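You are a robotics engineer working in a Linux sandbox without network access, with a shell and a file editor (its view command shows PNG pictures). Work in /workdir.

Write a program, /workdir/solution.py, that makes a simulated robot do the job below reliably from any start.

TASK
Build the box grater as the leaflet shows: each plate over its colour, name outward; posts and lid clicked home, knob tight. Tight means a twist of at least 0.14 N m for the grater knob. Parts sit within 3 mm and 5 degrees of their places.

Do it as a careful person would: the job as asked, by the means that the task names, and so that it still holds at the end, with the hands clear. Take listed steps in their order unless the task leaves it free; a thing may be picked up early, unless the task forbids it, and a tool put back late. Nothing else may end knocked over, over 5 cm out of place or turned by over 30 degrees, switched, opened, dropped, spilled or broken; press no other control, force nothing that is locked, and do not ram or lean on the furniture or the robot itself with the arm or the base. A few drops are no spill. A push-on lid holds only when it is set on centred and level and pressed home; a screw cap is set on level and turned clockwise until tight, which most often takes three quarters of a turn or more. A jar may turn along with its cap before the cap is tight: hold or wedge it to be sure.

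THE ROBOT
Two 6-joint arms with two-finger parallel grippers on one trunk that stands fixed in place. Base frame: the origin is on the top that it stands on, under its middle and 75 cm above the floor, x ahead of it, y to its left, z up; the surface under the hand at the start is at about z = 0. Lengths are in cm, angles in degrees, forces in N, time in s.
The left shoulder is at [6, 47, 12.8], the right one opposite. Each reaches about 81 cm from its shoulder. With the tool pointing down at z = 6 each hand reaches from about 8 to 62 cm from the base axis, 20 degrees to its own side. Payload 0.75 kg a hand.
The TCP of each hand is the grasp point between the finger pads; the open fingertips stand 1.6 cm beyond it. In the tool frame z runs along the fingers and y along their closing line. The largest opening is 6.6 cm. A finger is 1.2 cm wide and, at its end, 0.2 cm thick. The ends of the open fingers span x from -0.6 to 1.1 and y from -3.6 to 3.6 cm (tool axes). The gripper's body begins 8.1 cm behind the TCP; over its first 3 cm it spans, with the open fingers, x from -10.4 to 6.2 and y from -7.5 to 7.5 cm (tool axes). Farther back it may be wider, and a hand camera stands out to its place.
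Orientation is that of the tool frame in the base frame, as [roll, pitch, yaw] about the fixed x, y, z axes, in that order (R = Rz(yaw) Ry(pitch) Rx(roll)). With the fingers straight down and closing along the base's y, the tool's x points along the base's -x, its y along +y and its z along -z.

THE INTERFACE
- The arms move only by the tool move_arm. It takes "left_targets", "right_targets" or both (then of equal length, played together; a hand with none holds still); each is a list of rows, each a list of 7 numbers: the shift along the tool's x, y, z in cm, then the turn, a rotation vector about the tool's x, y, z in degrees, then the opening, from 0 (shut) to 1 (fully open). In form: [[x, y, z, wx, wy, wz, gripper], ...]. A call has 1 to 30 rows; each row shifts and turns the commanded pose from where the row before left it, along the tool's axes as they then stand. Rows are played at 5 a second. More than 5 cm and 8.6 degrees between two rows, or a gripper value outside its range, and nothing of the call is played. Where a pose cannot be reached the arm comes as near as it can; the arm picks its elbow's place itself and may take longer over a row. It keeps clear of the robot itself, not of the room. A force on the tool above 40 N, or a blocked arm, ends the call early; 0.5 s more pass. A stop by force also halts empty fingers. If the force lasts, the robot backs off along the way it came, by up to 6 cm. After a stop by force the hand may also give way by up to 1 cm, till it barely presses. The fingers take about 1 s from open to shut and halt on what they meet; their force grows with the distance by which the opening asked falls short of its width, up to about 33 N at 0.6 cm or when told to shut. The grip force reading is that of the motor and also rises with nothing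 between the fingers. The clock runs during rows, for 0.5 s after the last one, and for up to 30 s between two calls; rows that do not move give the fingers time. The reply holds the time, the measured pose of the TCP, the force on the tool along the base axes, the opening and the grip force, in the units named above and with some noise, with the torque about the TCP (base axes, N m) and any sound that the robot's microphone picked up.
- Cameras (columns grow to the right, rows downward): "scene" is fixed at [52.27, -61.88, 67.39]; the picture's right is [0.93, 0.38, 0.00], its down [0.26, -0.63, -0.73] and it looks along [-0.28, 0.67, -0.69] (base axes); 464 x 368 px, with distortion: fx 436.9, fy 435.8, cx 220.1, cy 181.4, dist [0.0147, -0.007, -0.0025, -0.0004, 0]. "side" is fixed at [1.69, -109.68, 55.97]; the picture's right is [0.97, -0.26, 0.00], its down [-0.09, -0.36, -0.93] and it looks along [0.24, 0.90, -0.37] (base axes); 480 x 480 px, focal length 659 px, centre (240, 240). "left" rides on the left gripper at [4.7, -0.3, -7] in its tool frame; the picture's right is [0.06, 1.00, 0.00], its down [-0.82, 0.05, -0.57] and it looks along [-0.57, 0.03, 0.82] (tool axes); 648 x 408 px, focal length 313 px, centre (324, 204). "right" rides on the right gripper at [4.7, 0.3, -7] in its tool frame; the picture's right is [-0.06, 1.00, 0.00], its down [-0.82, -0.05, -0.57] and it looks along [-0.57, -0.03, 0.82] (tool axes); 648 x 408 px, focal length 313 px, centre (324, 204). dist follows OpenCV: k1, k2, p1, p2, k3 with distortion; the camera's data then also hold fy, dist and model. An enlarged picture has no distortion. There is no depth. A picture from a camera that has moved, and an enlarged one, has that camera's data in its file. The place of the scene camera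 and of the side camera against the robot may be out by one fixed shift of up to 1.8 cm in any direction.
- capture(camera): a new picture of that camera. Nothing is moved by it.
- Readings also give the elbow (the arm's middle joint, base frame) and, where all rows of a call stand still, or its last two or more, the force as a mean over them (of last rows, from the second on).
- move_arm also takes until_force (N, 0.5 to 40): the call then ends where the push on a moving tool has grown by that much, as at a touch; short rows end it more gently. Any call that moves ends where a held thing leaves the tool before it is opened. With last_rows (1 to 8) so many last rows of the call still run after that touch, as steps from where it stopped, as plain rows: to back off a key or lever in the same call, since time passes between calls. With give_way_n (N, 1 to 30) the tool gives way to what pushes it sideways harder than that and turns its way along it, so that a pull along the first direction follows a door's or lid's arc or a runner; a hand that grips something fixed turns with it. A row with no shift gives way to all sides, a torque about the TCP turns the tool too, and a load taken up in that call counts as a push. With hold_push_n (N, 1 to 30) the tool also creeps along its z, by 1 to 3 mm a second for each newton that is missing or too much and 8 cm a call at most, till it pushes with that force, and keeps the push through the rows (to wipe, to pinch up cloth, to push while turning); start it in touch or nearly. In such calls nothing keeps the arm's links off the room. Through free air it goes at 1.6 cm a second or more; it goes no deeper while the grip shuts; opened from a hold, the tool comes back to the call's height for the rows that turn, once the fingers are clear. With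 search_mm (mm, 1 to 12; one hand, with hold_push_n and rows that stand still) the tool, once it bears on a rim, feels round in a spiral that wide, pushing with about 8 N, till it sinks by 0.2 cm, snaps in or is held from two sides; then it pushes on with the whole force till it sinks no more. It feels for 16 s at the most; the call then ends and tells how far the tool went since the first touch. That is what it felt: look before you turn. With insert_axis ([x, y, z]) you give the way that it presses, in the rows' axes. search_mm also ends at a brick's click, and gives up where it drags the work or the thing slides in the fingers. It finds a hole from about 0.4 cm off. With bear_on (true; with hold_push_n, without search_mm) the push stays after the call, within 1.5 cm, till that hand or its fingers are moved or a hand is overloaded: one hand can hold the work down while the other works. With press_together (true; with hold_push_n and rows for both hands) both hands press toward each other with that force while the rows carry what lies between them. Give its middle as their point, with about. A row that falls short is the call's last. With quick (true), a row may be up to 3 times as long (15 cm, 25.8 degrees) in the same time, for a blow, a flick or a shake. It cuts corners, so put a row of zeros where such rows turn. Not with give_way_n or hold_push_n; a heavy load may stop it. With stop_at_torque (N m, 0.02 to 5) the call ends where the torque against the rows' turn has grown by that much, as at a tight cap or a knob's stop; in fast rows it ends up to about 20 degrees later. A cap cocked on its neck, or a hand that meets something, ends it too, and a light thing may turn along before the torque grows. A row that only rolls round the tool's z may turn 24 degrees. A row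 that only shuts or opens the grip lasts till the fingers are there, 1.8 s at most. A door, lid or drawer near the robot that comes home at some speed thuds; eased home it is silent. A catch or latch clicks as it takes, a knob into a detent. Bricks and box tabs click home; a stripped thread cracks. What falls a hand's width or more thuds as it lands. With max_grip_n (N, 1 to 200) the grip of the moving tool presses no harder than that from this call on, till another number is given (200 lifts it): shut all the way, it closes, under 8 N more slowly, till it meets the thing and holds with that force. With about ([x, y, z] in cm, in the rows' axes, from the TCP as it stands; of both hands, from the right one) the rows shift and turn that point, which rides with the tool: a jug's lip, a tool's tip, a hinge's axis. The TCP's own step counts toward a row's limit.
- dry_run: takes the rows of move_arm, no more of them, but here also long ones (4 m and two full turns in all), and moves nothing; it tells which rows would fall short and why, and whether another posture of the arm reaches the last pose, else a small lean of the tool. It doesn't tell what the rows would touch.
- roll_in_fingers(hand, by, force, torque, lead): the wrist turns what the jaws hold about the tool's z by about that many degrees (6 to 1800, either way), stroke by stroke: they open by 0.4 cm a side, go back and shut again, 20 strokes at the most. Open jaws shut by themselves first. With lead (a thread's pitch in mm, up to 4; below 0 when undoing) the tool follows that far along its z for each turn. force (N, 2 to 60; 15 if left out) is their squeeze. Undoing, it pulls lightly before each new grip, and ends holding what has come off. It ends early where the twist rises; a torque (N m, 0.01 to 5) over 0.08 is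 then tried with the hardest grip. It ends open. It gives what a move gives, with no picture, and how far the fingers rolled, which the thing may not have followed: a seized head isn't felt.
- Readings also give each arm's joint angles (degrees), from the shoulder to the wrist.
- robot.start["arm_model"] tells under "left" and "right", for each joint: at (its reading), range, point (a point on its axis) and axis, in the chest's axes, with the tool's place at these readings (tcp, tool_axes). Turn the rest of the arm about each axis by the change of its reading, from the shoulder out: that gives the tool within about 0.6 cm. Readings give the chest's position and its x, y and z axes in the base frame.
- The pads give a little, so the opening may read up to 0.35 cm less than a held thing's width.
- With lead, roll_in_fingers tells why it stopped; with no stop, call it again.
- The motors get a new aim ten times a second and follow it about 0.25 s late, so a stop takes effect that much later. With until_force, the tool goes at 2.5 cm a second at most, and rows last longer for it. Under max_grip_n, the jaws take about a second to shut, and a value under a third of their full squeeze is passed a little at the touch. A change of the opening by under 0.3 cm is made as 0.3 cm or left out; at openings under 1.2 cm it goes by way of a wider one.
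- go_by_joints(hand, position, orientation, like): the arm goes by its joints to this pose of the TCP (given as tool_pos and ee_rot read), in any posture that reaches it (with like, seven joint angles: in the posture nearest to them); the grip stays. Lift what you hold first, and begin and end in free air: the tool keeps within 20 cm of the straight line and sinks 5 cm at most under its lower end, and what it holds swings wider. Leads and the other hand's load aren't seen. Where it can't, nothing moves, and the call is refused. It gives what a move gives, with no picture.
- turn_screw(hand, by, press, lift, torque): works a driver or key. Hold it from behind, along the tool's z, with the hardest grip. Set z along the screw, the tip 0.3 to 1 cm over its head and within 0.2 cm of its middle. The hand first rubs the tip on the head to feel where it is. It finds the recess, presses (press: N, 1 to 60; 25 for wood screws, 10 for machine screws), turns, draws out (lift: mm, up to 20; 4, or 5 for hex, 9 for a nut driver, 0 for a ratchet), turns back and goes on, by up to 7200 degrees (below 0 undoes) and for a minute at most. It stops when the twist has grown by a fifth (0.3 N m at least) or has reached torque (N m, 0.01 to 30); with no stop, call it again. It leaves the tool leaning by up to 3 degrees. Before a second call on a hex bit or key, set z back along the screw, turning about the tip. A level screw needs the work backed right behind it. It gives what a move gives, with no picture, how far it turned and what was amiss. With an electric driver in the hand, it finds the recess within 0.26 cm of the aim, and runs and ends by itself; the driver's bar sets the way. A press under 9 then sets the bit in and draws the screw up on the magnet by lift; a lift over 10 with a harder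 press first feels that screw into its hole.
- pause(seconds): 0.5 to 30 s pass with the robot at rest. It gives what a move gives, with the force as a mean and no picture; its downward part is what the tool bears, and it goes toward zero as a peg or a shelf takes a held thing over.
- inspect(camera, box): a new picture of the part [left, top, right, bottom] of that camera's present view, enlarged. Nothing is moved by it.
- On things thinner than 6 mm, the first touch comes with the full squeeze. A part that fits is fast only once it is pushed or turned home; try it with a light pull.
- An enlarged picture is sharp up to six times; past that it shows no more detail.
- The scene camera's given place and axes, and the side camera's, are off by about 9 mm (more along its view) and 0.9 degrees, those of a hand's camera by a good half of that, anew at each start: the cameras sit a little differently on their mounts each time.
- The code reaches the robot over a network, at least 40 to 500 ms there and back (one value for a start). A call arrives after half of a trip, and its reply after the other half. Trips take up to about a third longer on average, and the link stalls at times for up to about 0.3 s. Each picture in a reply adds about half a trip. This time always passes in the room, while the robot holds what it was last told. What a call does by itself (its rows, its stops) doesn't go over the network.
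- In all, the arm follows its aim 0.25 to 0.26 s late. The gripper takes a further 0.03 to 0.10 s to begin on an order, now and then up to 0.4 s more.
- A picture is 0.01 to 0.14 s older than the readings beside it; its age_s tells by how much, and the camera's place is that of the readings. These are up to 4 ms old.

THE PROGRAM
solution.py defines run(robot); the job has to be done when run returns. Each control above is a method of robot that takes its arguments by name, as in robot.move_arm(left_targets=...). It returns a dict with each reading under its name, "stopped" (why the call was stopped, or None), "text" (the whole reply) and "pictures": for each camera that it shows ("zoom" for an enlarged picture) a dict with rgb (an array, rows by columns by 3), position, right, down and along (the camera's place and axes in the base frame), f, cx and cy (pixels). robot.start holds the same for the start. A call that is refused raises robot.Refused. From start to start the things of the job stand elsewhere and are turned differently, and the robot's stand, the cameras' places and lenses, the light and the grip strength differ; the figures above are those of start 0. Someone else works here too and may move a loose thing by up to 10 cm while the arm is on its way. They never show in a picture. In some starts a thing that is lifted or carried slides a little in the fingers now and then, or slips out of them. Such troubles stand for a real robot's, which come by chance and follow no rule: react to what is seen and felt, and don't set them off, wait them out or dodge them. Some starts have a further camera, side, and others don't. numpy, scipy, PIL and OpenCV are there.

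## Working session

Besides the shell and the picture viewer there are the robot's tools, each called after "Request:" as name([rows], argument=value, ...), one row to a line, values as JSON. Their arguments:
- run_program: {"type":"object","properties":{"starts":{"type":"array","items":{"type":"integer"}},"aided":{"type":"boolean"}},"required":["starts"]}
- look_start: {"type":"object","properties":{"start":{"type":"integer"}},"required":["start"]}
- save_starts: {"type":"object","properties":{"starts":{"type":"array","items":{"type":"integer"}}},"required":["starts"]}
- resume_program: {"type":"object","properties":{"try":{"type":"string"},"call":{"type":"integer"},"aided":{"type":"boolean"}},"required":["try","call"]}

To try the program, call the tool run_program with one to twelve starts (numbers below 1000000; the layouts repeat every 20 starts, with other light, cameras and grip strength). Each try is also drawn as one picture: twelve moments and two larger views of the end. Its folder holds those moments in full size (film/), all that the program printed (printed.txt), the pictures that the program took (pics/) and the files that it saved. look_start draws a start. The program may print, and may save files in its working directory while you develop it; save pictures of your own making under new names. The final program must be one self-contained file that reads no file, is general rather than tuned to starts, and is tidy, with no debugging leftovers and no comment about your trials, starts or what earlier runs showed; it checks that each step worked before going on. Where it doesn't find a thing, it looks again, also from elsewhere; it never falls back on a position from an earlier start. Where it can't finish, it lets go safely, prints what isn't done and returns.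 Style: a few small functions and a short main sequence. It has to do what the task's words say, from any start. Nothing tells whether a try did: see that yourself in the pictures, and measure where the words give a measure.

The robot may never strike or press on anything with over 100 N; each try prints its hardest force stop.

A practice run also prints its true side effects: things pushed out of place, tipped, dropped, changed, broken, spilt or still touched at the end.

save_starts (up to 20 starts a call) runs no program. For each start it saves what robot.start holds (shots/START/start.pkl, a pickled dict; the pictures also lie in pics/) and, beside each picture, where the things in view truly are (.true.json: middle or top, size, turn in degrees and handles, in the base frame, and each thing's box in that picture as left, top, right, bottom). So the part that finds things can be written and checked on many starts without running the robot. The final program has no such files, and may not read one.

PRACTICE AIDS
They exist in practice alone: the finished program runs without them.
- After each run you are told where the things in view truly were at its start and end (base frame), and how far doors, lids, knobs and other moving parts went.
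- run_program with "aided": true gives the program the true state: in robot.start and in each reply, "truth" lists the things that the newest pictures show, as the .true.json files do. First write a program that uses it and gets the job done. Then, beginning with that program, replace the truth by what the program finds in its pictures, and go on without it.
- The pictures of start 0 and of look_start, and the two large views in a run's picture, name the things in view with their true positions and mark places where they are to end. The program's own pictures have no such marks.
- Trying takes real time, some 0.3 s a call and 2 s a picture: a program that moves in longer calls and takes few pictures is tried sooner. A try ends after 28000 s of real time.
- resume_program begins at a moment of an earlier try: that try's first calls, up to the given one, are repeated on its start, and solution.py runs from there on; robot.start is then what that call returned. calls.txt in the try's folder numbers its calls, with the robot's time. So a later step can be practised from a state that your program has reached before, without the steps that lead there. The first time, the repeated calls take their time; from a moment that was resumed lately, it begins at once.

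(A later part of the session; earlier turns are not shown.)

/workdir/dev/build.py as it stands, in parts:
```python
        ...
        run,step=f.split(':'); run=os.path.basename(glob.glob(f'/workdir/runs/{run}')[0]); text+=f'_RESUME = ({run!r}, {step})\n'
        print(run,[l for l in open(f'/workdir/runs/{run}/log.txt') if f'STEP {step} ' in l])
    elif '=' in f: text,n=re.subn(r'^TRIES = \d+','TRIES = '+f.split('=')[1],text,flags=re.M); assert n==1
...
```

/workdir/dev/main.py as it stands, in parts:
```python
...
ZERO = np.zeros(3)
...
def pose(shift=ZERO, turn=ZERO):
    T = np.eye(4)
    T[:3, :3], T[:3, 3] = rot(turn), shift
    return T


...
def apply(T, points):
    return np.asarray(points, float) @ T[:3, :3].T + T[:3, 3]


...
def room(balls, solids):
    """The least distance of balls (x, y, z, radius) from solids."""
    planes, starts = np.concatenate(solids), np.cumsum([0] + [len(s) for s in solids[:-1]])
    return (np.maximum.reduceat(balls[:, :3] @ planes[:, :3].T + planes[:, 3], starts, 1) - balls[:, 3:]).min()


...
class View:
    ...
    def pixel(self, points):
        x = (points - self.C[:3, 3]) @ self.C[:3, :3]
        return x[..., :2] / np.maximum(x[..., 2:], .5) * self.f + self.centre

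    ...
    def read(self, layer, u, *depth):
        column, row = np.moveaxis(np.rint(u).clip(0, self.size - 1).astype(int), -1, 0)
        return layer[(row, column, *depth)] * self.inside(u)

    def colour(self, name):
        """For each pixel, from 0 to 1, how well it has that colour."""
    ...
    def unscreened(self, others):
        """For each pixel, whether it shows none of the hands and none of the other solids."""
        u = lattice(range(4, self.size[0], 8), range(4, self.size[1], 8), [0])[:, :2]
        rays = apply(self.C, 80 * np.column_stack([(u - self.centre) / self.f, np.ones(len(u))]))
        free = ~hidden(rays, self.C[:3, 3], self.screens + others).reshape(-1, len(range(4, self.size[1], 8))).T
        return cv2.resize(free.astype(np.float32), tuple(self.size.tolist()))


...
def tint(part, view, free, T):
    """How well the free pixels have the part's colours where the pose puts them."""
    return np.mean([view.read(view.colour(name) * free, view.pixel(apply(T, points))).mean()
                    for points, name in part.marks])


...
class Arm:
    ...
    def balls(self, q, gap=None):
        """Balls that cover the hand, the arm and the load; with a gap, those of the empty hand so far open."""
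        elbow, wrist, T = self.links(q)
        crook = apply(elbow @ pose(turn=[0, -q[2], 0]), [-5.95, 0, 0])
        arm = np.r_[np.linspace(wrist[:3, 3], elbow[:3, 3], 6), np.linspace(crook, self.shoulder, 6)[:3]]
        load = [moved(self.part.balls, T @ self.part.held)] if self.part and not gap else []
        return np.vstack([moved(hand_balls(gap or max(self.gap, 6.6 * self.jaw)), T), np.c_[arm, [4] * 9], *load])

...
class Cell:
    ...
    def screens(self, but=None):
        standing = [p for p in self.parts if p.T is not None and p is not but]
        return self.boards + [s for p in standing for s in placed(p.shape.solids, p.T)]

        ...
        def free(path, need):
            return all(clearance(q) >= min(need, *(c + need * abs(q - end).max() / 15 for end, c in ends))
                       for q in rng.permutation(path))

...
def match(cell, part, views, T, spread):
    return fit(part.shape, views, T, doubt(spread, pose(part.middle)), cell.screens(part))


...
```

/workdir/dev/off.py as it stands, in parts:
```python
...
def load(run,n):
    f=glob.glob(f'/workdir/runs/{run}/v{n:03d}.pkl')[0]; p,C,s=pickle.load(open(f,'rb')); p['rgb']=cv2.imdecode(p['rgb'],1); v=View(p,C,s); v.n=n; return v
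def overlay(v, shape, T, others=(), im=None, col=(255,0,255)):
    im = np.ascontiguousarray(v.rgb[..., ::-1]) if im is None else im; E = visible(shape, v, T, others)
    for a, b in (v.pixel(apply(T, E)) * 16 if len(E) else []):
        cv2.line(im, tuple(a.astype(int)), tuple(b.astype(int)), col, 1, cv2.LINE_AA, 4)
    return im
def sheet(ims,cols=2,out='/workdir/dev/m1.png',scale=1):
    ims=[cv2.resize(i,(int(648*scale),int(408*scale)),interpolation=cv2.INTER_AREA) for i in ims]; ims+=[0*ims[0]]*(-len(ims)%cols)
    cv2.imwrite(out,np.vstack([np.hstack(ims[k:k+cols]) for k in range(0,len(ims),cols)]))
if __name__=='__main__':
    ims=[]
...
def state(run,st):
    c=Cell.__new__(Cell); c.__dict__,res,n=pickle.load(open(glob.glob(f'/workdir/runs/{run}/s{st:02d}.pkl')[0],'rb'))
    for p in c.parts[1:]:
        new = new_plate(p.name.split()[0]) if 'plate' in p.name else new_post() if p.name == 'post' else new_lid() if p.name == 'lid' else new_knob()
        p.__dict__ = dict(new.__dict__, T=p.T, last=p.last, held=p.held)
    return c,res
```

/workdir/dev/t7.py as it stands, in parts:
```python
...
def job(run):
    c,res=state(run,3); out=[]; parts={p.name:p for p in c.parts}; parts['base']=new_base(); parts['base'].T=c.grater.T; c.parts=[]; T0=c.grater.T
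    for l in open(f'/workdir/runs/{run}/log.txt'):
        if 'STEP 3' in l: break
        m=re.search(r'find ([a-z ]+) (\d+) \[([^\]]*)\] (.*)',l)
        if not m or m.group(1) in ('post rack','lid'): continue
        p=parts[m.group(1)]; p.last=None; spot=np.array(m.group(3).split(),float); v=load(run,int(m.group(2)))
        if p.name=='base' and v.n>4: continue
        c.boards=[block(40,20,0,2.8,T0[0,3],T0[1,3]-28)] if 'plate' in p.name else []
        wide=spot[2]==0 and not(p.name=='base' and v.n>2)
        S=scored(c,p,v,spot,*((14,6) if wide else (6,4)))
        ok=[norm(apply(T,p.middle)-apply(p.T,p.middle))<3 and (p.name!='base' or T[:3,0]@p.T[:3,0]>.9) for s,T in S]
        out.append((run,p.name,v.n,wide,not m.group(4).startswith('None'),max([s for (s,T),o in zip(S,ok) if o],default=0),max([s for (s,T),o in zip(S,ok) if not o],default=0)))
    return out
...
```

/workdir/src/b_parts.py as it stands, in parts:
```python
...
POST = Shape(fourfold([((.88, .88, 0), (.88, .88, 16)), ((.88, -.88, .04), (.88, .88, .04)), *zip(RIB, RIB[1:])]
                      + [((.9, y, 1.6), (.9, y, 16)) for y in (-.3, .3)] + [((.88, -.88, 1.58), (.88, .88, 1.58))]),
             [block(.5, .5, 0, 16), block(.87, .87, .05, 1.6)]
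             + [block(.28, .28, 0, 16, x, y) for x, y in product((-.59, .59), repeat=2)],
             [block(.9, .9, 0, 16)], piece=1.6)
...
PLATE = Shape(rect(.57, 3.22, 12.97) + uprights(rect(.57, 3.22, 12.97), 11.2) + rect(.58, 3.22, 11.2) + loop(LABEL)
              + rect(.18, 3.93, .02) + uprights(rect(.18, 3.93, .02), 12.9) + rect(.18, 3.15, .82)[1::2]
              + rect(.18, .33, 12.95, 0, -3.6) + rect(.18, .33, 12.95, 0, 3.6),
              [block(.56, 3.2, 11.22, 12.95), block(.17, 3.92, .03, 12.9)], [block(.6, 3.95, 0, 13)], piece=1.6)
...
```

```bash
cd /workdir/dev; cat > tum.py <<'E'
from off import *
def appeal(part, sights, R, middles):
    """For many turns and places of the part: how much of its colour and edges the pictures show there."""
    edges = part.shape.edges[np.linspace(0, len(part.shape.edges) - 1, 36).astype(int)] - part.middle
    points = np.einsum('nij,ekj->knei', R, edges, optimize=True) + middles[:, None]
    total = 0
    for view, lines, patch in sights:
        a, b = view.pixel(points)
        run, centre = b - a, view.pixel(middles)[:, None]
        direction = np.rint(np.arctan2(run[..., 1], run[..., 0]) * 6 / np.pi).astype(int) % 6
        fill = ((a + b) / 2 - centre) * np.resize([.9, .5, .95, .75, .3], (36, 1))
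        area = np.sqrt(abs(np.linalg.det(fill.transpose(0, 2, 1) @ fill)))
        length = norm(run, axis=2)
        total = total + (2 * (view.read(lines, (a + b) / 2, direction) * length).mean(1) / np.percentile(length.mean(1), 90)
                         + view.read(patch, centre + fill).mean(1) * area / np.percentile(area, 90))
    return total

def tumbles(part, views, frees, solids, spot, reach, count, N=30000):
    rng = np.random.default_rng(0)
    sights = [(v, v.lines() * free[..., None], (2 * cv2.GaussianBlur(cv2.dilate(v.colour(part.marks[0][1]), np.ones((5, 5))), (0, 0), 1.5) - 1) * free) for v, free in zip(views, frees)]
    R = Rotation.random(N, rng)
    body = part.balls[:, :3] - part.middle
    places = np.c_[spot[:2] + rng.uniform(-reach, reach, (N, 2)), rng.uniform(0, 3.5, N) - (R.as_matrix()[:, 2] @ part.shape.edges[::5, 0].T).min(1) + R.as_matrix()[:, 2] @ part.middle]
    for size in (1, .7, .5, .3, .2, .1, 0):
        M = R.as_matrix()
        score = appeal(part, sights, M, places)
        keep = np.argsort(-score)[:1500]
        ends = (np.einsum('nij,ej->nei', M[keep], np.array([part.middle, [0, 0, 0]])) + places[keep, None]).reshape(-1, 6)
        _, k = np.unique(np.rint(ends / 1.5), axis=0, return_index=True)
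        keep = keep[np.sort(k)][:200]
        if size:
            keep = np.repeat(keep, 25); noise = rng.normal(0, size, (len(keep), 6)) * (np.arange(len(keep)) % 25 > 0)[:, None]
            R, places = Rotation.from_rotvec(noise[:, 3:] * .15) * R[keep], places[keep] + noise[:, :3] * .8
    found, probes = [], np.vstack([ZERO, 2 * part.middle])
    for k in keep:
        T = np.eye(4); T[:3, :3] = M[k]; T[:3, 3] = places[k] - M[k] @ part.middle
        if len(found) < count and all(norm(apply(T, probes) - apply(o, probes)) > 2 for o, _ in found) and buried(part, T, solids) < .25:
            found.append((T, score[k]))
    return found, sights
def buried(part, T, solids):
    return np.mean([room(np.array([[*p, 0]]), solids) < -.4 for p in apply(T, part.balls[:, :3])])
def setup(run, step):
    cell, res = state(run, step)
    name = [l for l in open(glob.glob(f'/workdir/runs/{run}/log.txt')[0]) if f'STEP {step} ' in l][0].split('install ')[1].strip()
    part = next(p for p in cell.parts if p.name == name); part.last, part.T = part.T, None
    return cell, part
def go(run, step, ns, spot, reach=7, count=6):
    cell, part = setup(run, step); views = [load(run, n) for n in ns]; t = time.process_time()
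    solids = cell.room[:1] + cell.screens(part)
    found, sights = tumbles(part, views, [v.unscreened([]) for v in views], solids, np.array(spot, float), reach, count); t1 = time.process_time() - t
    out = []
    for T, s in found:
        for flip in (np.eye(4), pose(part.middle, [180, 0, 0]) @ pose(-part.middle))[:1 + (part.shape in (POST, PLATE))]:
            f = match(cell, part, views, T @ flip, [.4, .4, .4, 4, 4, 5])
            out.append((f, s, buried(part, f.T, solids), np.mean([tint(part, v, v.unscreened([]), f.T) for v in views])))
    ap = appeal(part, sights, np.array([o[0].T[:3, :3] for o in out]), np.array([apply(o[0].T, part.middle) for o in out]))
    order = np.argsort([-(o[0].share * a * (o[2] < .25)) for o, a in zip(out, ap)])
    print(run, part.name, ns, round(t1, 1), round(time.process_time() - t, 1))
    for k in order[:3]:
        f, s, b, ti = out[k]; print('   ', k, apply(f.T, part.middle), f.T[:3, 2], f'share {f.share:.2f} n {f.count} guess {s:.2f} after {ap[k]:.2f} bur {b:.2f} tint {ti:.2f}')
    return [overlay(v, part.shape, out[order[0]][0].T, cell.screens(part)) for v in views]
if __name__ == '__main__':
    ims = []
    for a in [('059_start87', 9, (54, 55), (27, -38)), ('059_start80', 10, (66, 67), (32, -28)), ('059_start84', 8, (49, 50), (33, -17)), ('059_start77', 4, (40, 41), (39, 28)), ('059_start86', 6, (37, 68), (44, 14)), ('059_start76', 6, (39, 40), (47, 8))]:
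        ims += go(*a)
    sheet(ims, 4, scale=.6)
E
python3 tum.py
```

```text
059_start87 orange plate (54, 55) 2.0 6.4
    4 [ 24.98 -38.47   4.65] [ 0.04 -1.    0.  ] share 0.95 n 85 guess 2.37 after 3.18 bur 0.00 tint 0.59
    0 [ 24.99 -38.47   4.65] [ 0.04 -1.    0.  ] share 0.87 n 93 guess 2.72 after 3.22 bur 0.00 tint 0.59
    11 [ 24.99 -38.47   4.65] [ 0.04 -1.    0.  ] share 0.87 n 93 guess 2.24 after 3.22 bur 0.00 tint 0.59
059_start80 yellow plate (66, 67) 2.0 6.1
    3 [ 32.47 -25.02   3.22] [0.36 0.93 0.05] share 0.95 n 96 guess 2.48 after 2.93 bur 0.00 tint 0.62
    11 [ 32.47 -25.02   3.22] [0.36 0.93 0.04] share 0.95 n 85 guess 2.16 after 2.73 bur 0.00 tint 0.62
    5 [ 32.47 -25.01   3.22] [0.36 0.93 0.04] share 0.95 n 87 guess 2.47 after 2.73 bur 0.00 tint 0.62
059_start84 blue plate (49, 50) 2.0 5.4
    6 [ 33.95 -15.83   1.33] [-0.96 -0.27  0.02] share 0.91 n 85 guess 2.20 after 2.58 bur 0.00 tint 0.64
    2 [ 33.97 -15.95   1.75] [ 0.96  0.26 -0.01] share 0.87 n 84 guess 2.36 after 2.55 bur 0.00 tint 0.78
    0 [ 34.04 -15.89   1.57] [-0.96 -0.26  0.04] share 0.87 n 99 guess 2.40 after 2.53 bur 0.00 tint 0.75
059_start77 post (40, 41) 1.9 5.7
    0 [36.47 27.04 13.32] [-0.19  0.56 -0.81] share 0.84 n 141 guess 1.55 after 1.44 bur 0.00 tint 0.47
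    3 [38.7  25.43  9.84] [ 0.05 -0.4   0.92] share 0.81 n 144 guess 1.54 after 1.24 bur 0.00 tint 0.50
    5 [36.83 26.6  12.98] [ 0.1  -0.46  0.88] share 0.81 n 154 guess 1.53 after 1.23 bur 0.00 tint 0.47
059_start86 post (37, 68) 1.8 5.7
    0 [42.92  9.81 11.6 ] [ 0.12 -0.63  0.77] share 0.75 n 148 guess 1.61 after 1.55 bur 0.00 tint 0.47
    4 [41.33 11.84 11.81] [-0.36  0.67 -0.65] share 0.71 n 143 guess 1.56 after 1.43 bur 0.00 tint 0.50
    2 [41.51 11.9  10.7 ] [-0.19  0.74 -0.64] share 0.66 n 147 guess 1.60 after 1.44 bur 0.00 tint 0.50
059_start76 post (39, 40) 1.8 5.7
    1 [48.35  8.58  0.31] [ 0.99  0.13 -0.05] share 0.88 n 153 guess 1.67 after 1.26 bur 0.00 tint 0.50
    0 [49.98  8.78  0.22] [-0.99 -0.13  0.05] share 0.82 n 168 guess 1.67 after 1.21 bur 0.00 tint 0.50
    3 [47.66  9.51  2.2 ] [ 0.99  0.12 -0.07] share 0.79 n 159 guess 1.64 after 1.25 bur 0.00 tint 0.50
```

View /workdir/dev/m1.png

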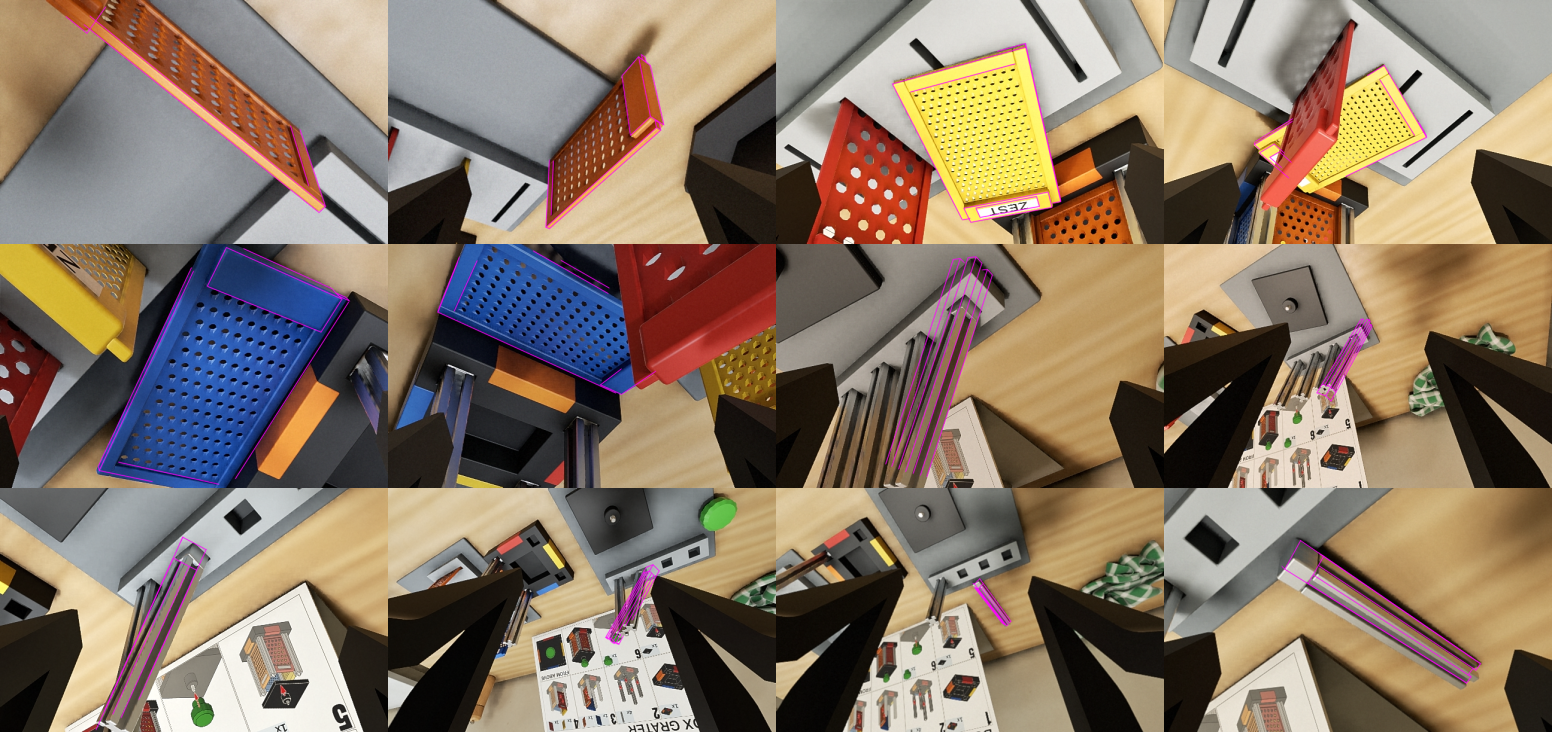

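```bash
cd /workdir; wc -l src/*.py; cat src/a_geometry.py src/b_parts.py src/c_vision.py
```

```text
  133 src/a_geometry.py
  159 src/b_parts.py
  168 src/c_vision.py
  301 src/d_arms.py
  153 src/e_find.py
  489 src/f_job.py
 1403 total
"""Builds the box grater in the leaflet's order: posts, plates, lid, knob.

The hand cameras find each part by matching a model of its edges. One hand carries the part
while the other looks at it over its place; it is then eased in, pressed home and checked.
Lengths are in cm, angles in degrees, forces in N; poses are 4 x 4 matrices.
"""
import re
from collections import namedtuple
from contextlib import suppress
from itertools import product, takewhile
from operator import itemgetter

import cv2
import numpy as np
from numpy.linalg import inv, norm
from scipy.optimize import least_squares
from scipy.spatial import ConvexHull
from scipy.spatial.transform import Rotation


class Trouble(Exception):
    """A step did not go as meant."""


# ---------------------------------------------------------------- geometry

ZERO = np.zeros(3)
DOWN = np.array([0, 0, -1.0])
first = itemgetter(0)


def rot(turn):
    return cv2.Rodrigues(np.radians(np.asarray(turn, float)))[0]


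def pose(shift=ZERO, turn=ZERO):
    T = np.eye(4)
    T[:3, :3], T[:3, 3] = rot(turn), shift
    return T


def unpose(T):
    """The shift and the rotation vector of a pose, as six numbers."""
    return np.concatenate([T[:3, 3], np.degrees(cv2.Rodrigues(T[:3, :3])[0][:, 0])])


def spin(angle, shift=ZERO):
    return pose(shift, [0, 0, angle])


def lift(T, height):
    return pose([0, 0, height]) @ T


def back(T, distance):
    return T @ pose([0, 0, -distance])


def flat(T):
    """The pose set level on the table."""
    return spin(np.degrees(np.arctan2(T[1, 0] - T[0, 1], T[0, 0] + T[1, 1])), [*T[:2, 3], 0])


def hand(point, azimuth, tilt):
    """A tool pose at a point: fingers down, the hand leaning by tilt toward its camera's azimuth."""
    return spin(azimuth, point) @ pose(turn=[0, tilt, 0]) @ np.diag([1, -1, -1, 1])


def apply(T, points):
    return np.asarray(points, float) @ T[:3, :3].T + T[:3, 3]


def lattice(xs, ys, zs):
    return np.array(list(product(xs, ys, zs)), float)


def between(A, B, n):
    step = unpose(inv(A) @ B)
    return [A @ pose(step[:3] * f, step[3:] * f) for f in np.arange(1, n + 1) / n]


def doubt(spread, at=np.eye(4)):
    """The covariance of a small motion with these spreads along and about the axes of a frame."""
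    R = at[:3, :3]
    A = np.block([[R, np.radians(np.cross(at[:3, 3], R.T).T)], [0 * R, R]])
    return A @ np.diag(np.square(spread)) @ A.T


# A solid is convex: an array of planes, all of them negative inside it.

def block(hx, hy, z0, z1, x=0, y=0):
    return np.array([[1, 0, 0, -x - hx], [-1, 0, 0, x - hx], [0, 1, 0, -y - hy],
                     [0, -1, 0, y - hy], [0, 0, 1, -z1], [0, 0, -1, z0]], float)


def drum(radius, z0, z1):
    sides = [[np.cos(a), np.sin(a), 0, -.96 * radius] for a in np.arange(12) * np.pi / 6]
    return np.array(sides + [[0, 0, 1, -z1], [0, 0, -1, z0]])


def hull(points):
    return np.unique(ConvexHull(points).equations.round(6), axis=0)


def placed(solids, T):
    return [planes @ inv(T) for planes in solids]


def hidden(points, eye, solids, grow=-.01):
    """Which points a solid hides from the eye."""
    out = np.zeros(len(points), bool)
    for planes in solids:
        slope = (eye - points) @ planes[:, :3].T + 1e-9
        cut = (grow - points @ planes[:, :3].T - planes[:, 3]) / slope
        out |= np.where(slope < 0, cut, 0).max(1).clip(0) < np.where(slope > 0, cut, 1).min(1).clip(None, 1)
    return out


def room(balls, solids):
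    """The least distance of balls (x, y, z, radius) from solids."""
    planes, starts = np.concatenate(solids), np.cumsum([0] + [len(s) for s in solids[:-1]])
    return (np.maximum.reduceat(balls[:, :3] @ planes[:, :3].T + planes[:, 3], starts, 1) - balls[:, 3:]).min()


def apart(a, b):
    """The least distance between two sets of balls."""
    return (norm(a[:, None, :3] - b[:, :3], axis=2) - a[:, None, 3] - b[:, 3]).min()


def moved(balls, T):
    return np.column_stack([apply(T, balls[:, :3]), balls[:, 3]])


# ---------------------------------------------------------------- the parts

def loop(points):
    return list(zip(points, np.roll(points, -1, 0)))


def rect(hx, hy, z, x=0, y=0):
    return loop([(x - hx, y - hy, z), (x + hx, y - hy, z), (x + hx, y + hy, z), (x - hx, y + hy, z)])


def ring(radius, z, n=16):
    return loop([apply(spin(360 * k / n), [1.013 * radius, 0, z]) for k in range(n)])


def uprights(edges, z):
    return [(a, (a[0], a[1], z)) for a, _ in edges]


def fourfold(edges):
    return [apply(spin(90 * k), edge) for k in range(4) for edge in edges]


class Shape:
    """Edges to look for, solids that hide them, round stretches on the z axis, and solids to keep clear of."""

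    def __init__(self, edges, solids, bulk, drums=(), piece=2.0):
        cuts = [np.linspace(a, b, int(np.ceil(norm(b - a) / piece)) + 1) for a, b in np.array(edges, float)]
        self.edges = np.array([pair for cut in cuts for pair in zip(cut, cut[1:])])
        self.solids, self.bulk, self.drums = solids + [drum(*d) for d in drums], bulk, drums

    def outline(self, eye):
        """The edges, with the flanks that the round stretches show to the eye."""
        far, azimuth = np.hypot(*eye[:2]), np.degrees(np.arctan2(eye[1], eye[0]))
        flanks = [apply(spin(azimuth + side * np.degrees(np.arccos(r / far))), [(r, 0, z), (r, 0, (z0 + z1) / 2)])
                  for r, z0, z1 in self.drums if r < far for side in (-1, 1) for z in (z0, z1)]
        return np.array([*self.edges, *flanks])

    def plus(self, other, T):
        """This shape with another one standing on it."""
        drums = [*self.drums, *[(r, z0 + T[2, 3], z1 + T[2, 3]) for r, z0, z1 in other.drums]]
        return Shape([*self.edges, *apply(T, other.edges)], self.solids + placed(other.solids, T),
                     self.bulk + placed(other.bulk, T), drums)


RIB = [(.9, -.3, 16), (.5, -.3, 16), (.5, .3, 16), (.9, .3, 16), (.9, .9, 16), (.3, .9, 16)]
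BASE = Shape(rect(6.6, 6.6, 2.95) + rect(3.02, 3.02, 2.95)
             + fourfold(rect(.94, .94, 2.95, 4.5, 4.5) + [rect(.65, 2.8, 3.02, 5.96)[k] for k in (0, 2, 3)]
                        + [((6.6, y, 2.9), (6.6, y, .4)) for y in (-2.8, 2.8, 6.58)]),
             [block(6.58, 6.58, 0, 2.95)], [block(6.6, 6.6, 0, 3)])
POST = Shape(fourfold([((.88, .88, 0), (.88, .88, 16)), ((.88, -.88, .04), (.88, .88, .04)), *zip(RIB, RIB[1:])]
                      + [((.9, y, 1.6), (.9, y, 16)) for y in (-.3, .3)] + [((.88, -.88, 1.58), (.88, .88, 1.58))]),
             [block(.5, .5, 0, 16), block(.87, .87, .05, 1.6)]
             + [block(.28, .28, 0, 16, x, y) for x, y in product((-.59, .59), repeat=2)],
             [block(.9, .9, 0, 16)], piece=1.6)
LABEL = [(.59, -2.33, 11.42), (.59, 2.33, 11.42), (.59, 2.33, 12.58), (.59, -2.33, 12.58)]
PLATE = Shape(rect(.57, 3.22, 12.97) + uprights(rect(.57, 3.22, 12.97), 11.2) + rect(.58, 3.22, 11.2) + loop(LABEL)
              + rect(.18, 3.93, .02) + uprights(rect(.18, 3.93, .02), 12.9) + rect(.18, 3.15, .82)[1::2]
              + rect(.18, .33, 12.95, 0, -3.6) + rect(.18, .33, 12.95, 0, 3.6),
              [block(.56, 3.2, 11.22, 12.95), block(.17, 3.92, .03, 12.9)], [block(.6, 3.95, 0, 13)], piece=1.6)
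LID = Shape(rect(5.77, 5.77, 1.28) + rect(5.79, 5.79, .02) + uprights(rect(5.78, 5.78, 1.28), 0)
            + ring(1.3, 1.32) + ring(1.3, 2.97) + ring(1.17, 3.1) + ring(.34, 4.3, 8),
            [block(5.75, 5.75, .03, 1.26)], [block(5.8, 5.8, 0, 1.3), block(1.3, 1.3, 1.3, 4.3)],
            [(1.3, 1.3, 2.95), (.4, 3.1, 4.25)])
KNOB = Shape(ring(.55, 0, 8) + ring(1.3, .02) + ring(1.3, 1.25) + ring(2.35, 1.9) + ring(2.35, 3.35) + ring(1.85, 3.8),
             [drum(1.85, 2, 3.78)], [block(2.4, 2.4, 0, 3.8)], [(1.3, .03, 1.25), (2.35, 1.93, 3.33)])
SHEET = [(0, -21, 0), (0, 21, 0), (15.3, 21, 26.5), (15.3, -21, 26.5)]
LEAFLET = Shape(loop(SHEET), [], [hull([(x + d, y, z) for x, _, z in SHEET for d in (-1.5, 40) for y in (-90, 22)])])
POST_SLOTS = [pose([0, y, .8]) for y in (7.5, 2.5, -2.5, -7.5)]
POST_RACK = Shape(rect(2, 10, 2.8), [block(1.95, 9.95, 0, 2.75)], [])
for slot in POST_SLOTS:
    POST_RACK = POST_RACK.plus(POST, slot)

SIDES = ['blue', 'yellow', 'red', 'orange']     # the base's colours, anticlockwise from its x axis
SQUARE = (0, 90, 180, 270)
Grasp = namedtuple('Grasp', 'T width')


class Part:
    """A thing to find and handle. T is its pose, or None while that is unknown; held, its pose in the hand.

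    marks: points on it with their colour; body: points that fill it; turns: its symmetries;
    rests: ways in which it may stand; falls: ways in which it may lie after a fall;
    grasps: holds that can put it in place; spares: holds that can only pass it on.
    """

    def __init__(self, name, shape, marks, body, rests, falls=(), turns=(0,), grasps=(), spares=(), girth=1.4):
        self.name, self.shape, self.marks, self.turns = name, shape, marks, [spin(a) for a in turns]
        self.rests, self.falls, self.grasps, self.spares = rests, list(falls), list(grasps), list(spares)
        self.balls = np.column_stack([body, np.full(len(body), girth)])
        self.middle, self.T, self.last, self.held, self.tried = np.mean(body, 0), None, None, None, []


def grasps(height, width, azimuths, tilts, short=0, y=0):
    return [Grasp(back(hand([0, y, height], a, t), short), width) for t in tilts for a in azimuths]


def turned(T, azimuths):
    return [spin(a) @ T for a in azimuths]


def lying(middle, height, tilts, step):
    """Poses of a part that has tipped over, with that point of its axis at this height."""
    tipped = [pose([0, 0, height], [0, tilt, 0]) @ pose([0, 0, -middle]) for tilt in tilts]
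    return [P for T in tipped for P in turned(T, range(0, 360, step))]


def new_base():
    marks = [(apply(spin(a), lattice([5.6, 6.3], [-2, 0, 2], [3])), colour) for a, colour in zip(SQUARE, SIDES)]
    marks.append((np.concatenate([apply(spin(a), lattice([4.2], [-3.3, -2, 0, 2], [3])) for a in SQUARE]), 'dark'))
    return Part('base', BASE, marks, lattice([-6, 6], [-6, 6], [0, 3]), turned(pose(), range(0, 360, 6)),
                grasps=[Grasp(spin(a) @ hand([4.8, 0, 3], b, 0), 3.6) for a in SQUARE for b in (90, 270)])


def new_post_rack():
    return Part('post rack', POST_RACK, [(lattice([-1.5, 1.5], [-9, -5, 0, 5, 9], [2.8]), 'grey')],
                lattice([0], [-8, 8], [2, 16]), turned(pose(), range(-30, 31, 3)))


def new_leaflet():
    face = np.array([(.577 * z, y, z) for y in range(-20, 21, 4) for z in (1, 5, 9, 13)])
    return Part('leaflet', LEAFLET, [(face, 'grey')], face, turned(pose(), range(-6, 7, 2)))


def new_post():
    body = lattice([0], [0], range(1, 16, 2))
    return Part('post', POST, [(body, 'any')], body, turned(pose([0, 0, .8]), range(0, 90, 10)),
                lying(8, 1.3, [90], 4) + lying(8, 3.3, [90], 4), SQUARE,
                grasps(5.5, 1.8, SQUARE, (55, 50, 60)) + grasps(8.5, 1.8, SQUARE, (40, 25))
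                + grasps(5.5, 1.8, SQUARE, (60, 70), .9) + grasps(8.5, 1.8, SQUARE, (60, 70), .9),
                [g for z in (13, 10, 2) for g in grasps(z, 1.8, SQUARE, (90, 70, 110), .8)])


def new_plate(colour):
    top, flanks = lattice([-.3, .3], [-2.8, -1, 1, 2.8], [12.9]), lattice([0], [-3.5, 3.5], [5, 7, 9, 11])
    pinches = [Grasp(hand([0, y, 11.9], a, 90) @ spin(b) @ pose(turn=[0, lean, 0]) @ pose([0, 0, -1.55]), 2.1)
               for lean in (0, -20, 20, -35, 35) for y in (-2.2, 2.2) for a in (0, 180) for b in (90, 270)]
    rims = [g for z in (2, 6) for a, y in ((90, 3), (270, -3)) for g in grasps(z, .4, [a], [90], y=y)]
    return Part(colour + ' plate', PLATE, [(top, colour), (flanks, colour)],
                lattice([0], [-2.8, 0, 2.8], [1, 3.7, 6.5, 9.2, 12]), turned(pose([0, 0, .8]), range(150, 211, 5)),
                lying(6.5, .8, [90], 6) + lying(6.5, 3.5, [90, 60, 30], 12), [0],
                grasps(12, 1.2, (270, 90), (10, 15, 20, 25, 30, 0)), pinches + grasps(.8, .4, (90, 270), [180]) + rims)


def new_lid():
    spots = [-4.8, -1.6, 1.6, 4.8]
    return Part('lid', LID, [(lattice(spots, spots, [1.3]), 'dark')], lattice(spots, spots, [.7]),
                turned(pose([0, 0, .6]), range(0, 90, 4)), lying(0, 2, [15], 12) + lying(1.3, 2.6, [180, 155], 12),
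                SQUARE, grasps(3.05, 2.6, range(0, 360, 15), (45, 35, 25)),
                [Grasp(spin(a) @ hand([5.2, 0, .65], 0, 90) @ spin(b), 1.3) for a in SQUARE for b in (90, 270)])


def new_knob():
    spots = [-1.3, 0, 1.3]
    return Part('knob', KNOB, [(lattice(spots, spots, [2.6]), 'green')], lattice([0], [0], [1.5, 2.3]),
                [pose([0, 0, .4]), pose([0, 0, 4.2], [180, 0, 0])], lying(2.6, 2.7, [90, 55], 20), range(0, 360, 20),
                grasps(3, 4.7, range(0, 360, 30), (45, 30, 0)),
                grasps(1.9, 4.7, range(0, 360, 30), (180, 160, 140)) + grasps(2.6, 4.7, range(0, 360, 30), [90]), 2.4)


# ---------------------------------------------------------------- vision

# For each colour: its hue, the hue's shift in glare, its width, and the least saturation.
HUES = {'blue': (216, -6, 20, .45), 'yellow': (39, 15, 10, .57), 'red': (358, 3, 13, .45),
        'orange': (20, 15, 10, .62), 'green': (112, 0, 35, .15)}
Fit = namedtuple('Fit', 'T cov share count')


class View:
    """A picture with its camera's pose C and the solids of the hands that may be in it."""

    def __init__(self, picture, C, screens):
        self.rgb, self.f, self.C, self.screens = picture['rgb'], picture['f'], C, screens
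        self.centre = np.array([picture['cx'], picture['cy']]) - .5
        self.size = np.array(self.rgb.shape[1::-1])
        self.even = np.sqrt(self.rgb.astype(np.float32) + 4)
        soft = cv2.GaussianBlur(self.rgb.astype(np.float32) / 255, (0, 0), 1)
        self.hsv = np.moveaxis(cv2.cvtColor(soft, cv2.COLOR_RGB2HSV), -1, 0)

    def pixel(self, points):
        x = (points - self.C[:3, 3]) @ self.C[:3, :3]
        return x[..., :2] / np.maximum(x[..., 2:], .5) * self.f + self.centre

    def inside(self, u):
        return ((u > 2) & (u < self.size - 3)).all(-1)

    def read(self, layer, u, *depth):
        column, row = np.moveaxis(np.rint(u).clip(0, self.size - 1).astype(int), -1, 0)
        return layer[(row, column, *depth)] * self.inside(u)

    def colour(self, name):
        """For each pixel, from 0 to 1, how well it has that colour."""
        H, S, V = self.hsv
        if name == 'any':
            return np.full_like(V, .5)
        if name == 'dark':
            return np.clip(1.8 - 3 * V, 0, 1)
        if name == 'grey':
            return np.clip(2 - 5 * S, 0, 1) * np.clip(6 * V - .3, 0, 1)
        (hue, shift, width, least), glare = HUES[name], np.clip(5 * V / V.max() - 3.7, 0, 1)
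        return (np.exp(-(((H - hue - shift * glare + 180) % 360 - 180) / width) ** 4)
                * np.clip((S + .15 * glare - least) * 8 + .5, 0, 1) * np.clip(6.4 * V - .5, 0, 1))

    def lines(self):
        """For six directions, how much better than its surroundings each pixel lies on such an edge."""
        dy, dx = np.gradient(cv2.GaussianBlur(self.even, (0, 0), 1), axis=(0, 1))
        across = np.stack([norm(dy * np.cos(a) - dx * np.sin(a), axis=2) for a in np.arange(6) * np.pi / 6], -1)
        edge = np.maximum(across - np.roll(across, 3, 2), 0).astype(np.float32) ** 2
        near = cv2.GaussianBlur(cv2.dilate(edge / (edge + .06), np.ones((3, 3))), (0, 0), 1.2)
        return near - .6 * cv2.GaussianBlur(near, (0, 0), 12)

    def unscreened(self, others):
        """For each pixel, whether it shows none of the hands and none of the other solids."""
        u = lattice(range(4, self.size[0], 8), range(4, self.size[1], 8), [0])[:, :2]
        rays = apply(self.C, 80 * np.column_stack([(u - self.centre) / self.f, np.ones(len(u))]))
        free = ~hidden(rays, self.C[:3, 3], self.screens + others).reshape(-1, len(range(4, self.size[1], 8))).T
        return cv2.resize(free.astype(np.float32), tuple(self.size.tolist()))


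def visible(shape, view, T, others=()):
    """The shape's pieces of edge that the view shows."""
    eye = apply(inv(T), view.C[:3, 3])
    edges = shape.outline(eye)
    u = view.pixel(apply(T, edges))
    edges = edges[view.inside(u).all(1) & (norm(u[:, 1] - u[:, 0], axis=1) > 3)]
    for f in (.15, .85):
        points = edges[:, 0] * f + edges[:, 1] * (1 - f)
        screened = hidden(apply(T, points), view.C[:3, 3], [*others, *view.screens])
        edges = edges[~screened & ~hidden(points, eye, shape.solids)]
    return edges


def trace(shape, view, T, cov, others, keep=6):
    """For each visible piece of edge: how a motion shifts it, and offsets, strengths and noise of edges near it."""
    edges = visible(shape, view, T, others)
    if not len(edges):
        return np.zeros((0, 6)), np.zeros((0, keep)), np.zeros((0, keep)), np.zeros(0)
    middle = edges.mean(1)
    ray = middle - apply(inv(T), view.C[:3, 3])
    normal = np.cross(edges[:, 1] - edges[:, 0], ray)
    normal /= norm(normal, axis=1, keepdims=True)
    J, pixel = np.column_stack([normal, np.radians(np.cross(middle, normal))]), norm(ray, axis=1) / view.f
    reach = 3 * np.sqrt((J @ cov * J).sum(1)) + .08 + 2 * pixel
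    step = max(.7 * pixel.mean(), reach.max() / 60)
    offsets = np.arange(-reach.max() - 4 * step, reach.max() + 4 * step, step)
    along = np.linspace(edges[:, 0], edges[:, 1], 11, axis=1)[:, 1:-1]
    u = view.pixel(apply(T, along[:, :, None] + offsets[:, None] * normal[:, None, None])).astype(np.float32)
    blur = max(.8, .8 * step / pixel.mean(), .015 / pixel.mean())
    strip = cv2.remap(cv2.GaussianBlur(view.even, (0, 0), blur), u.reshape(-1, len(offsets), 2), None,
                      cv2.INTER_LINEAR, borderMode=cv2.BORDER_REPLICATE).reshape(len(edges), 9, -1, 3).mean(1)
    slope = norm(strip[:, 2:] - strip[:, :-2], axis=2) * blur * pixel.mean() / step
    a, b, c, offsets = slope[:, :-2], slope[:, 1:-1], slope[:, 2:], offsets[2:-2]
    strength = b ** 2 / (b ** 2 + .09) * np.sqrt(b / (b + .6)) * ((b > a) & (b >= c) & (abs(offsets) < reach[:, None]))
    peak = offsets + step * np.clip(.5 * (a - c) / np.minimum(a - 2 * b + c, -1e-6), -1, 1)
    best = np.argsort(-strength, 1)[:, :keep]
    return J, np.take_along_axis(peak, best, 1), np.take_along_axis(strength, best, 1), np.maximum(.03, .7 * pixel)


def fit(shape, views, T, cov, others=(), scales=(1, .25, .06, 0)):
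    """The pose near T at which the shape's edges lie on those of the views, and the share of them that do."""
    rng, x, weight = np.random.default_rng(0), np.zeros(6), inv(cov)
    for scale in scales:
        here, search = T @ pose(x[:3], x[3:]), cov * scale ** 2
        J, peak, strength, noise = map(np.concatenate, zip(*[trace(shape, v, here, search, others) for v in views]))
        if len(J) < 8:
            return Fit(T, cov, 0, len(J))
        spread = np.sqrt((J @ search * J).sum(1))

        def agree(moves, width):
            return strength * np.exp(-.5 * ((peak - (moves @ J.T)[..., None]) / width[:, None]) ** 2)

        def score(moves, width):
            return agree(moves, width).max(2).sum(1) - .25 * ((moves + x) @ weight * (moves + x)).sum(1)

        moves = np.vstack([np.zeros(6), rng.multivariate_normal(np.zeros(6), 1.3 * search, int(4000 * scale))])
        moves = moves[np.r_[0, np.argsort(-score(moves, np.hypot(noise, .15 * spread)))[:60]]]
        for blur in (.2, .15, .1, .07, .05, .03, .02, .01, 0, 0):
            width = np.hypot(noise, blur * spread)
            pull = agree(moves, 1.5 * width) ** 2
            pull /= (pull.sum(2, keepdims=True) + .02) * 2 * width[:, None] ** 2
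            covs = inv((pull.sum(2)[:, None] * J.T) @ J + weight)
            moves = np.einsum('mjk,mk->mj', covs, (pull * peak).sum(2) @ J - weight @ x)
        best = score(moves, np.hypot(1.5 * noise, .05 * spread)).argmax()
        x = unpose(pose(x[:3], x[3:]) @ pose(moves[best, :3], moves[best, 3:]))
    share = (agree(moves[best], 1.5 * noise).max(1) > .2).mean()
    return Fit(T @ pose(x[:3], x[3:]), covs[best], share, len(J))


def tint(part, view, free, T):
    """How well the free pixels have the part's colours where the pose puts them."""
    return np.mean([view.read(view.colour(name) * free, view.pixel(apply(T, points))).mean()
                    for points, name in part.marks])


def name_forward(view, T):
    """A plate's pose, turned so that its x axis leaves the face with the pale name label, and whether that is seen."""
    side = np.sign(apply(inv(T), view.C[:3, 3])[0])
    patches = [lattice([.6 * side], ys, [11.6, 12, 12.4]) for ys in (np.arange(-2, 2.1, .2), [-2.9, -2.7, 2.7, 2.9])]
    label, beside = (np.median(view.read(view.hsv[1], view.pixel(apply(T, patch)))) for patch in patches)
    named = label < .75 * beside
    return T @ spin(0 if named == (side > 0) else 180), named


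def guesses(part, view, free, spot, reach, count):
    """The likeliest resting poses of the part around a spot, by its colours and edges."""
    rests = part.rests if part.last is None else part.rests + part.falls
    shifts = lattice(*[np.arange(-reach, reach + .1, .5)] * 2, [0]) + [*spot[:2], 0]
    shifts[:, 0] = shifts[:, 0].clip(3, 56)
    lines, scores = view.lines() * free[..., None], []
    layers = [cv2.GaussianBlur(view.colour(name), (0, 0), 1.5) * free for _, name in part.marks]
    for rest in rests:
        eye = apply(inv(rest), view.C[:3, 3] - shifts.mean(0))
        edges = part.shape.outline(eye)
        edges = edges[~hidden(edges.mean(1), eye, part.shape.solids)]
        edges = edges[np.linspace(0, len(edges) - 1, 60).astype(int)]
        a, b = (view.pixel(apply(rest, edges[:, k]) + shifts[:, None]) for k in (0, 1))
        direction = np.rint(np.arctan2(*(b - a).T[::-1]).T * 6 / np.pi).astype(int) % 6
        colours = [view.read(layer, view.pixel(apply(rest, points) + shifts[:, None])).mean(1)
                   for layer, (points, _) in zip(layers, part.marks)]
        scores.append(2 * view.read(lines, (a + b) / 2, direction).mean(1) + np.mean(colours, 0))
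    scores, probes, found = np.array(scores), np.vstack([ZERO, 2 * part.middle]), []
    for k, n in zip(*np.unravel_index(np.argsort(-scores, None)[:3000], scores.shape)):
        T = pose(shifts[n]) @ rests[k]
        if len(found) < count and all(norm(apply(T, probes) - apply(other, probes)) > 2 for other in found):
            found.append(T)
    return found
```

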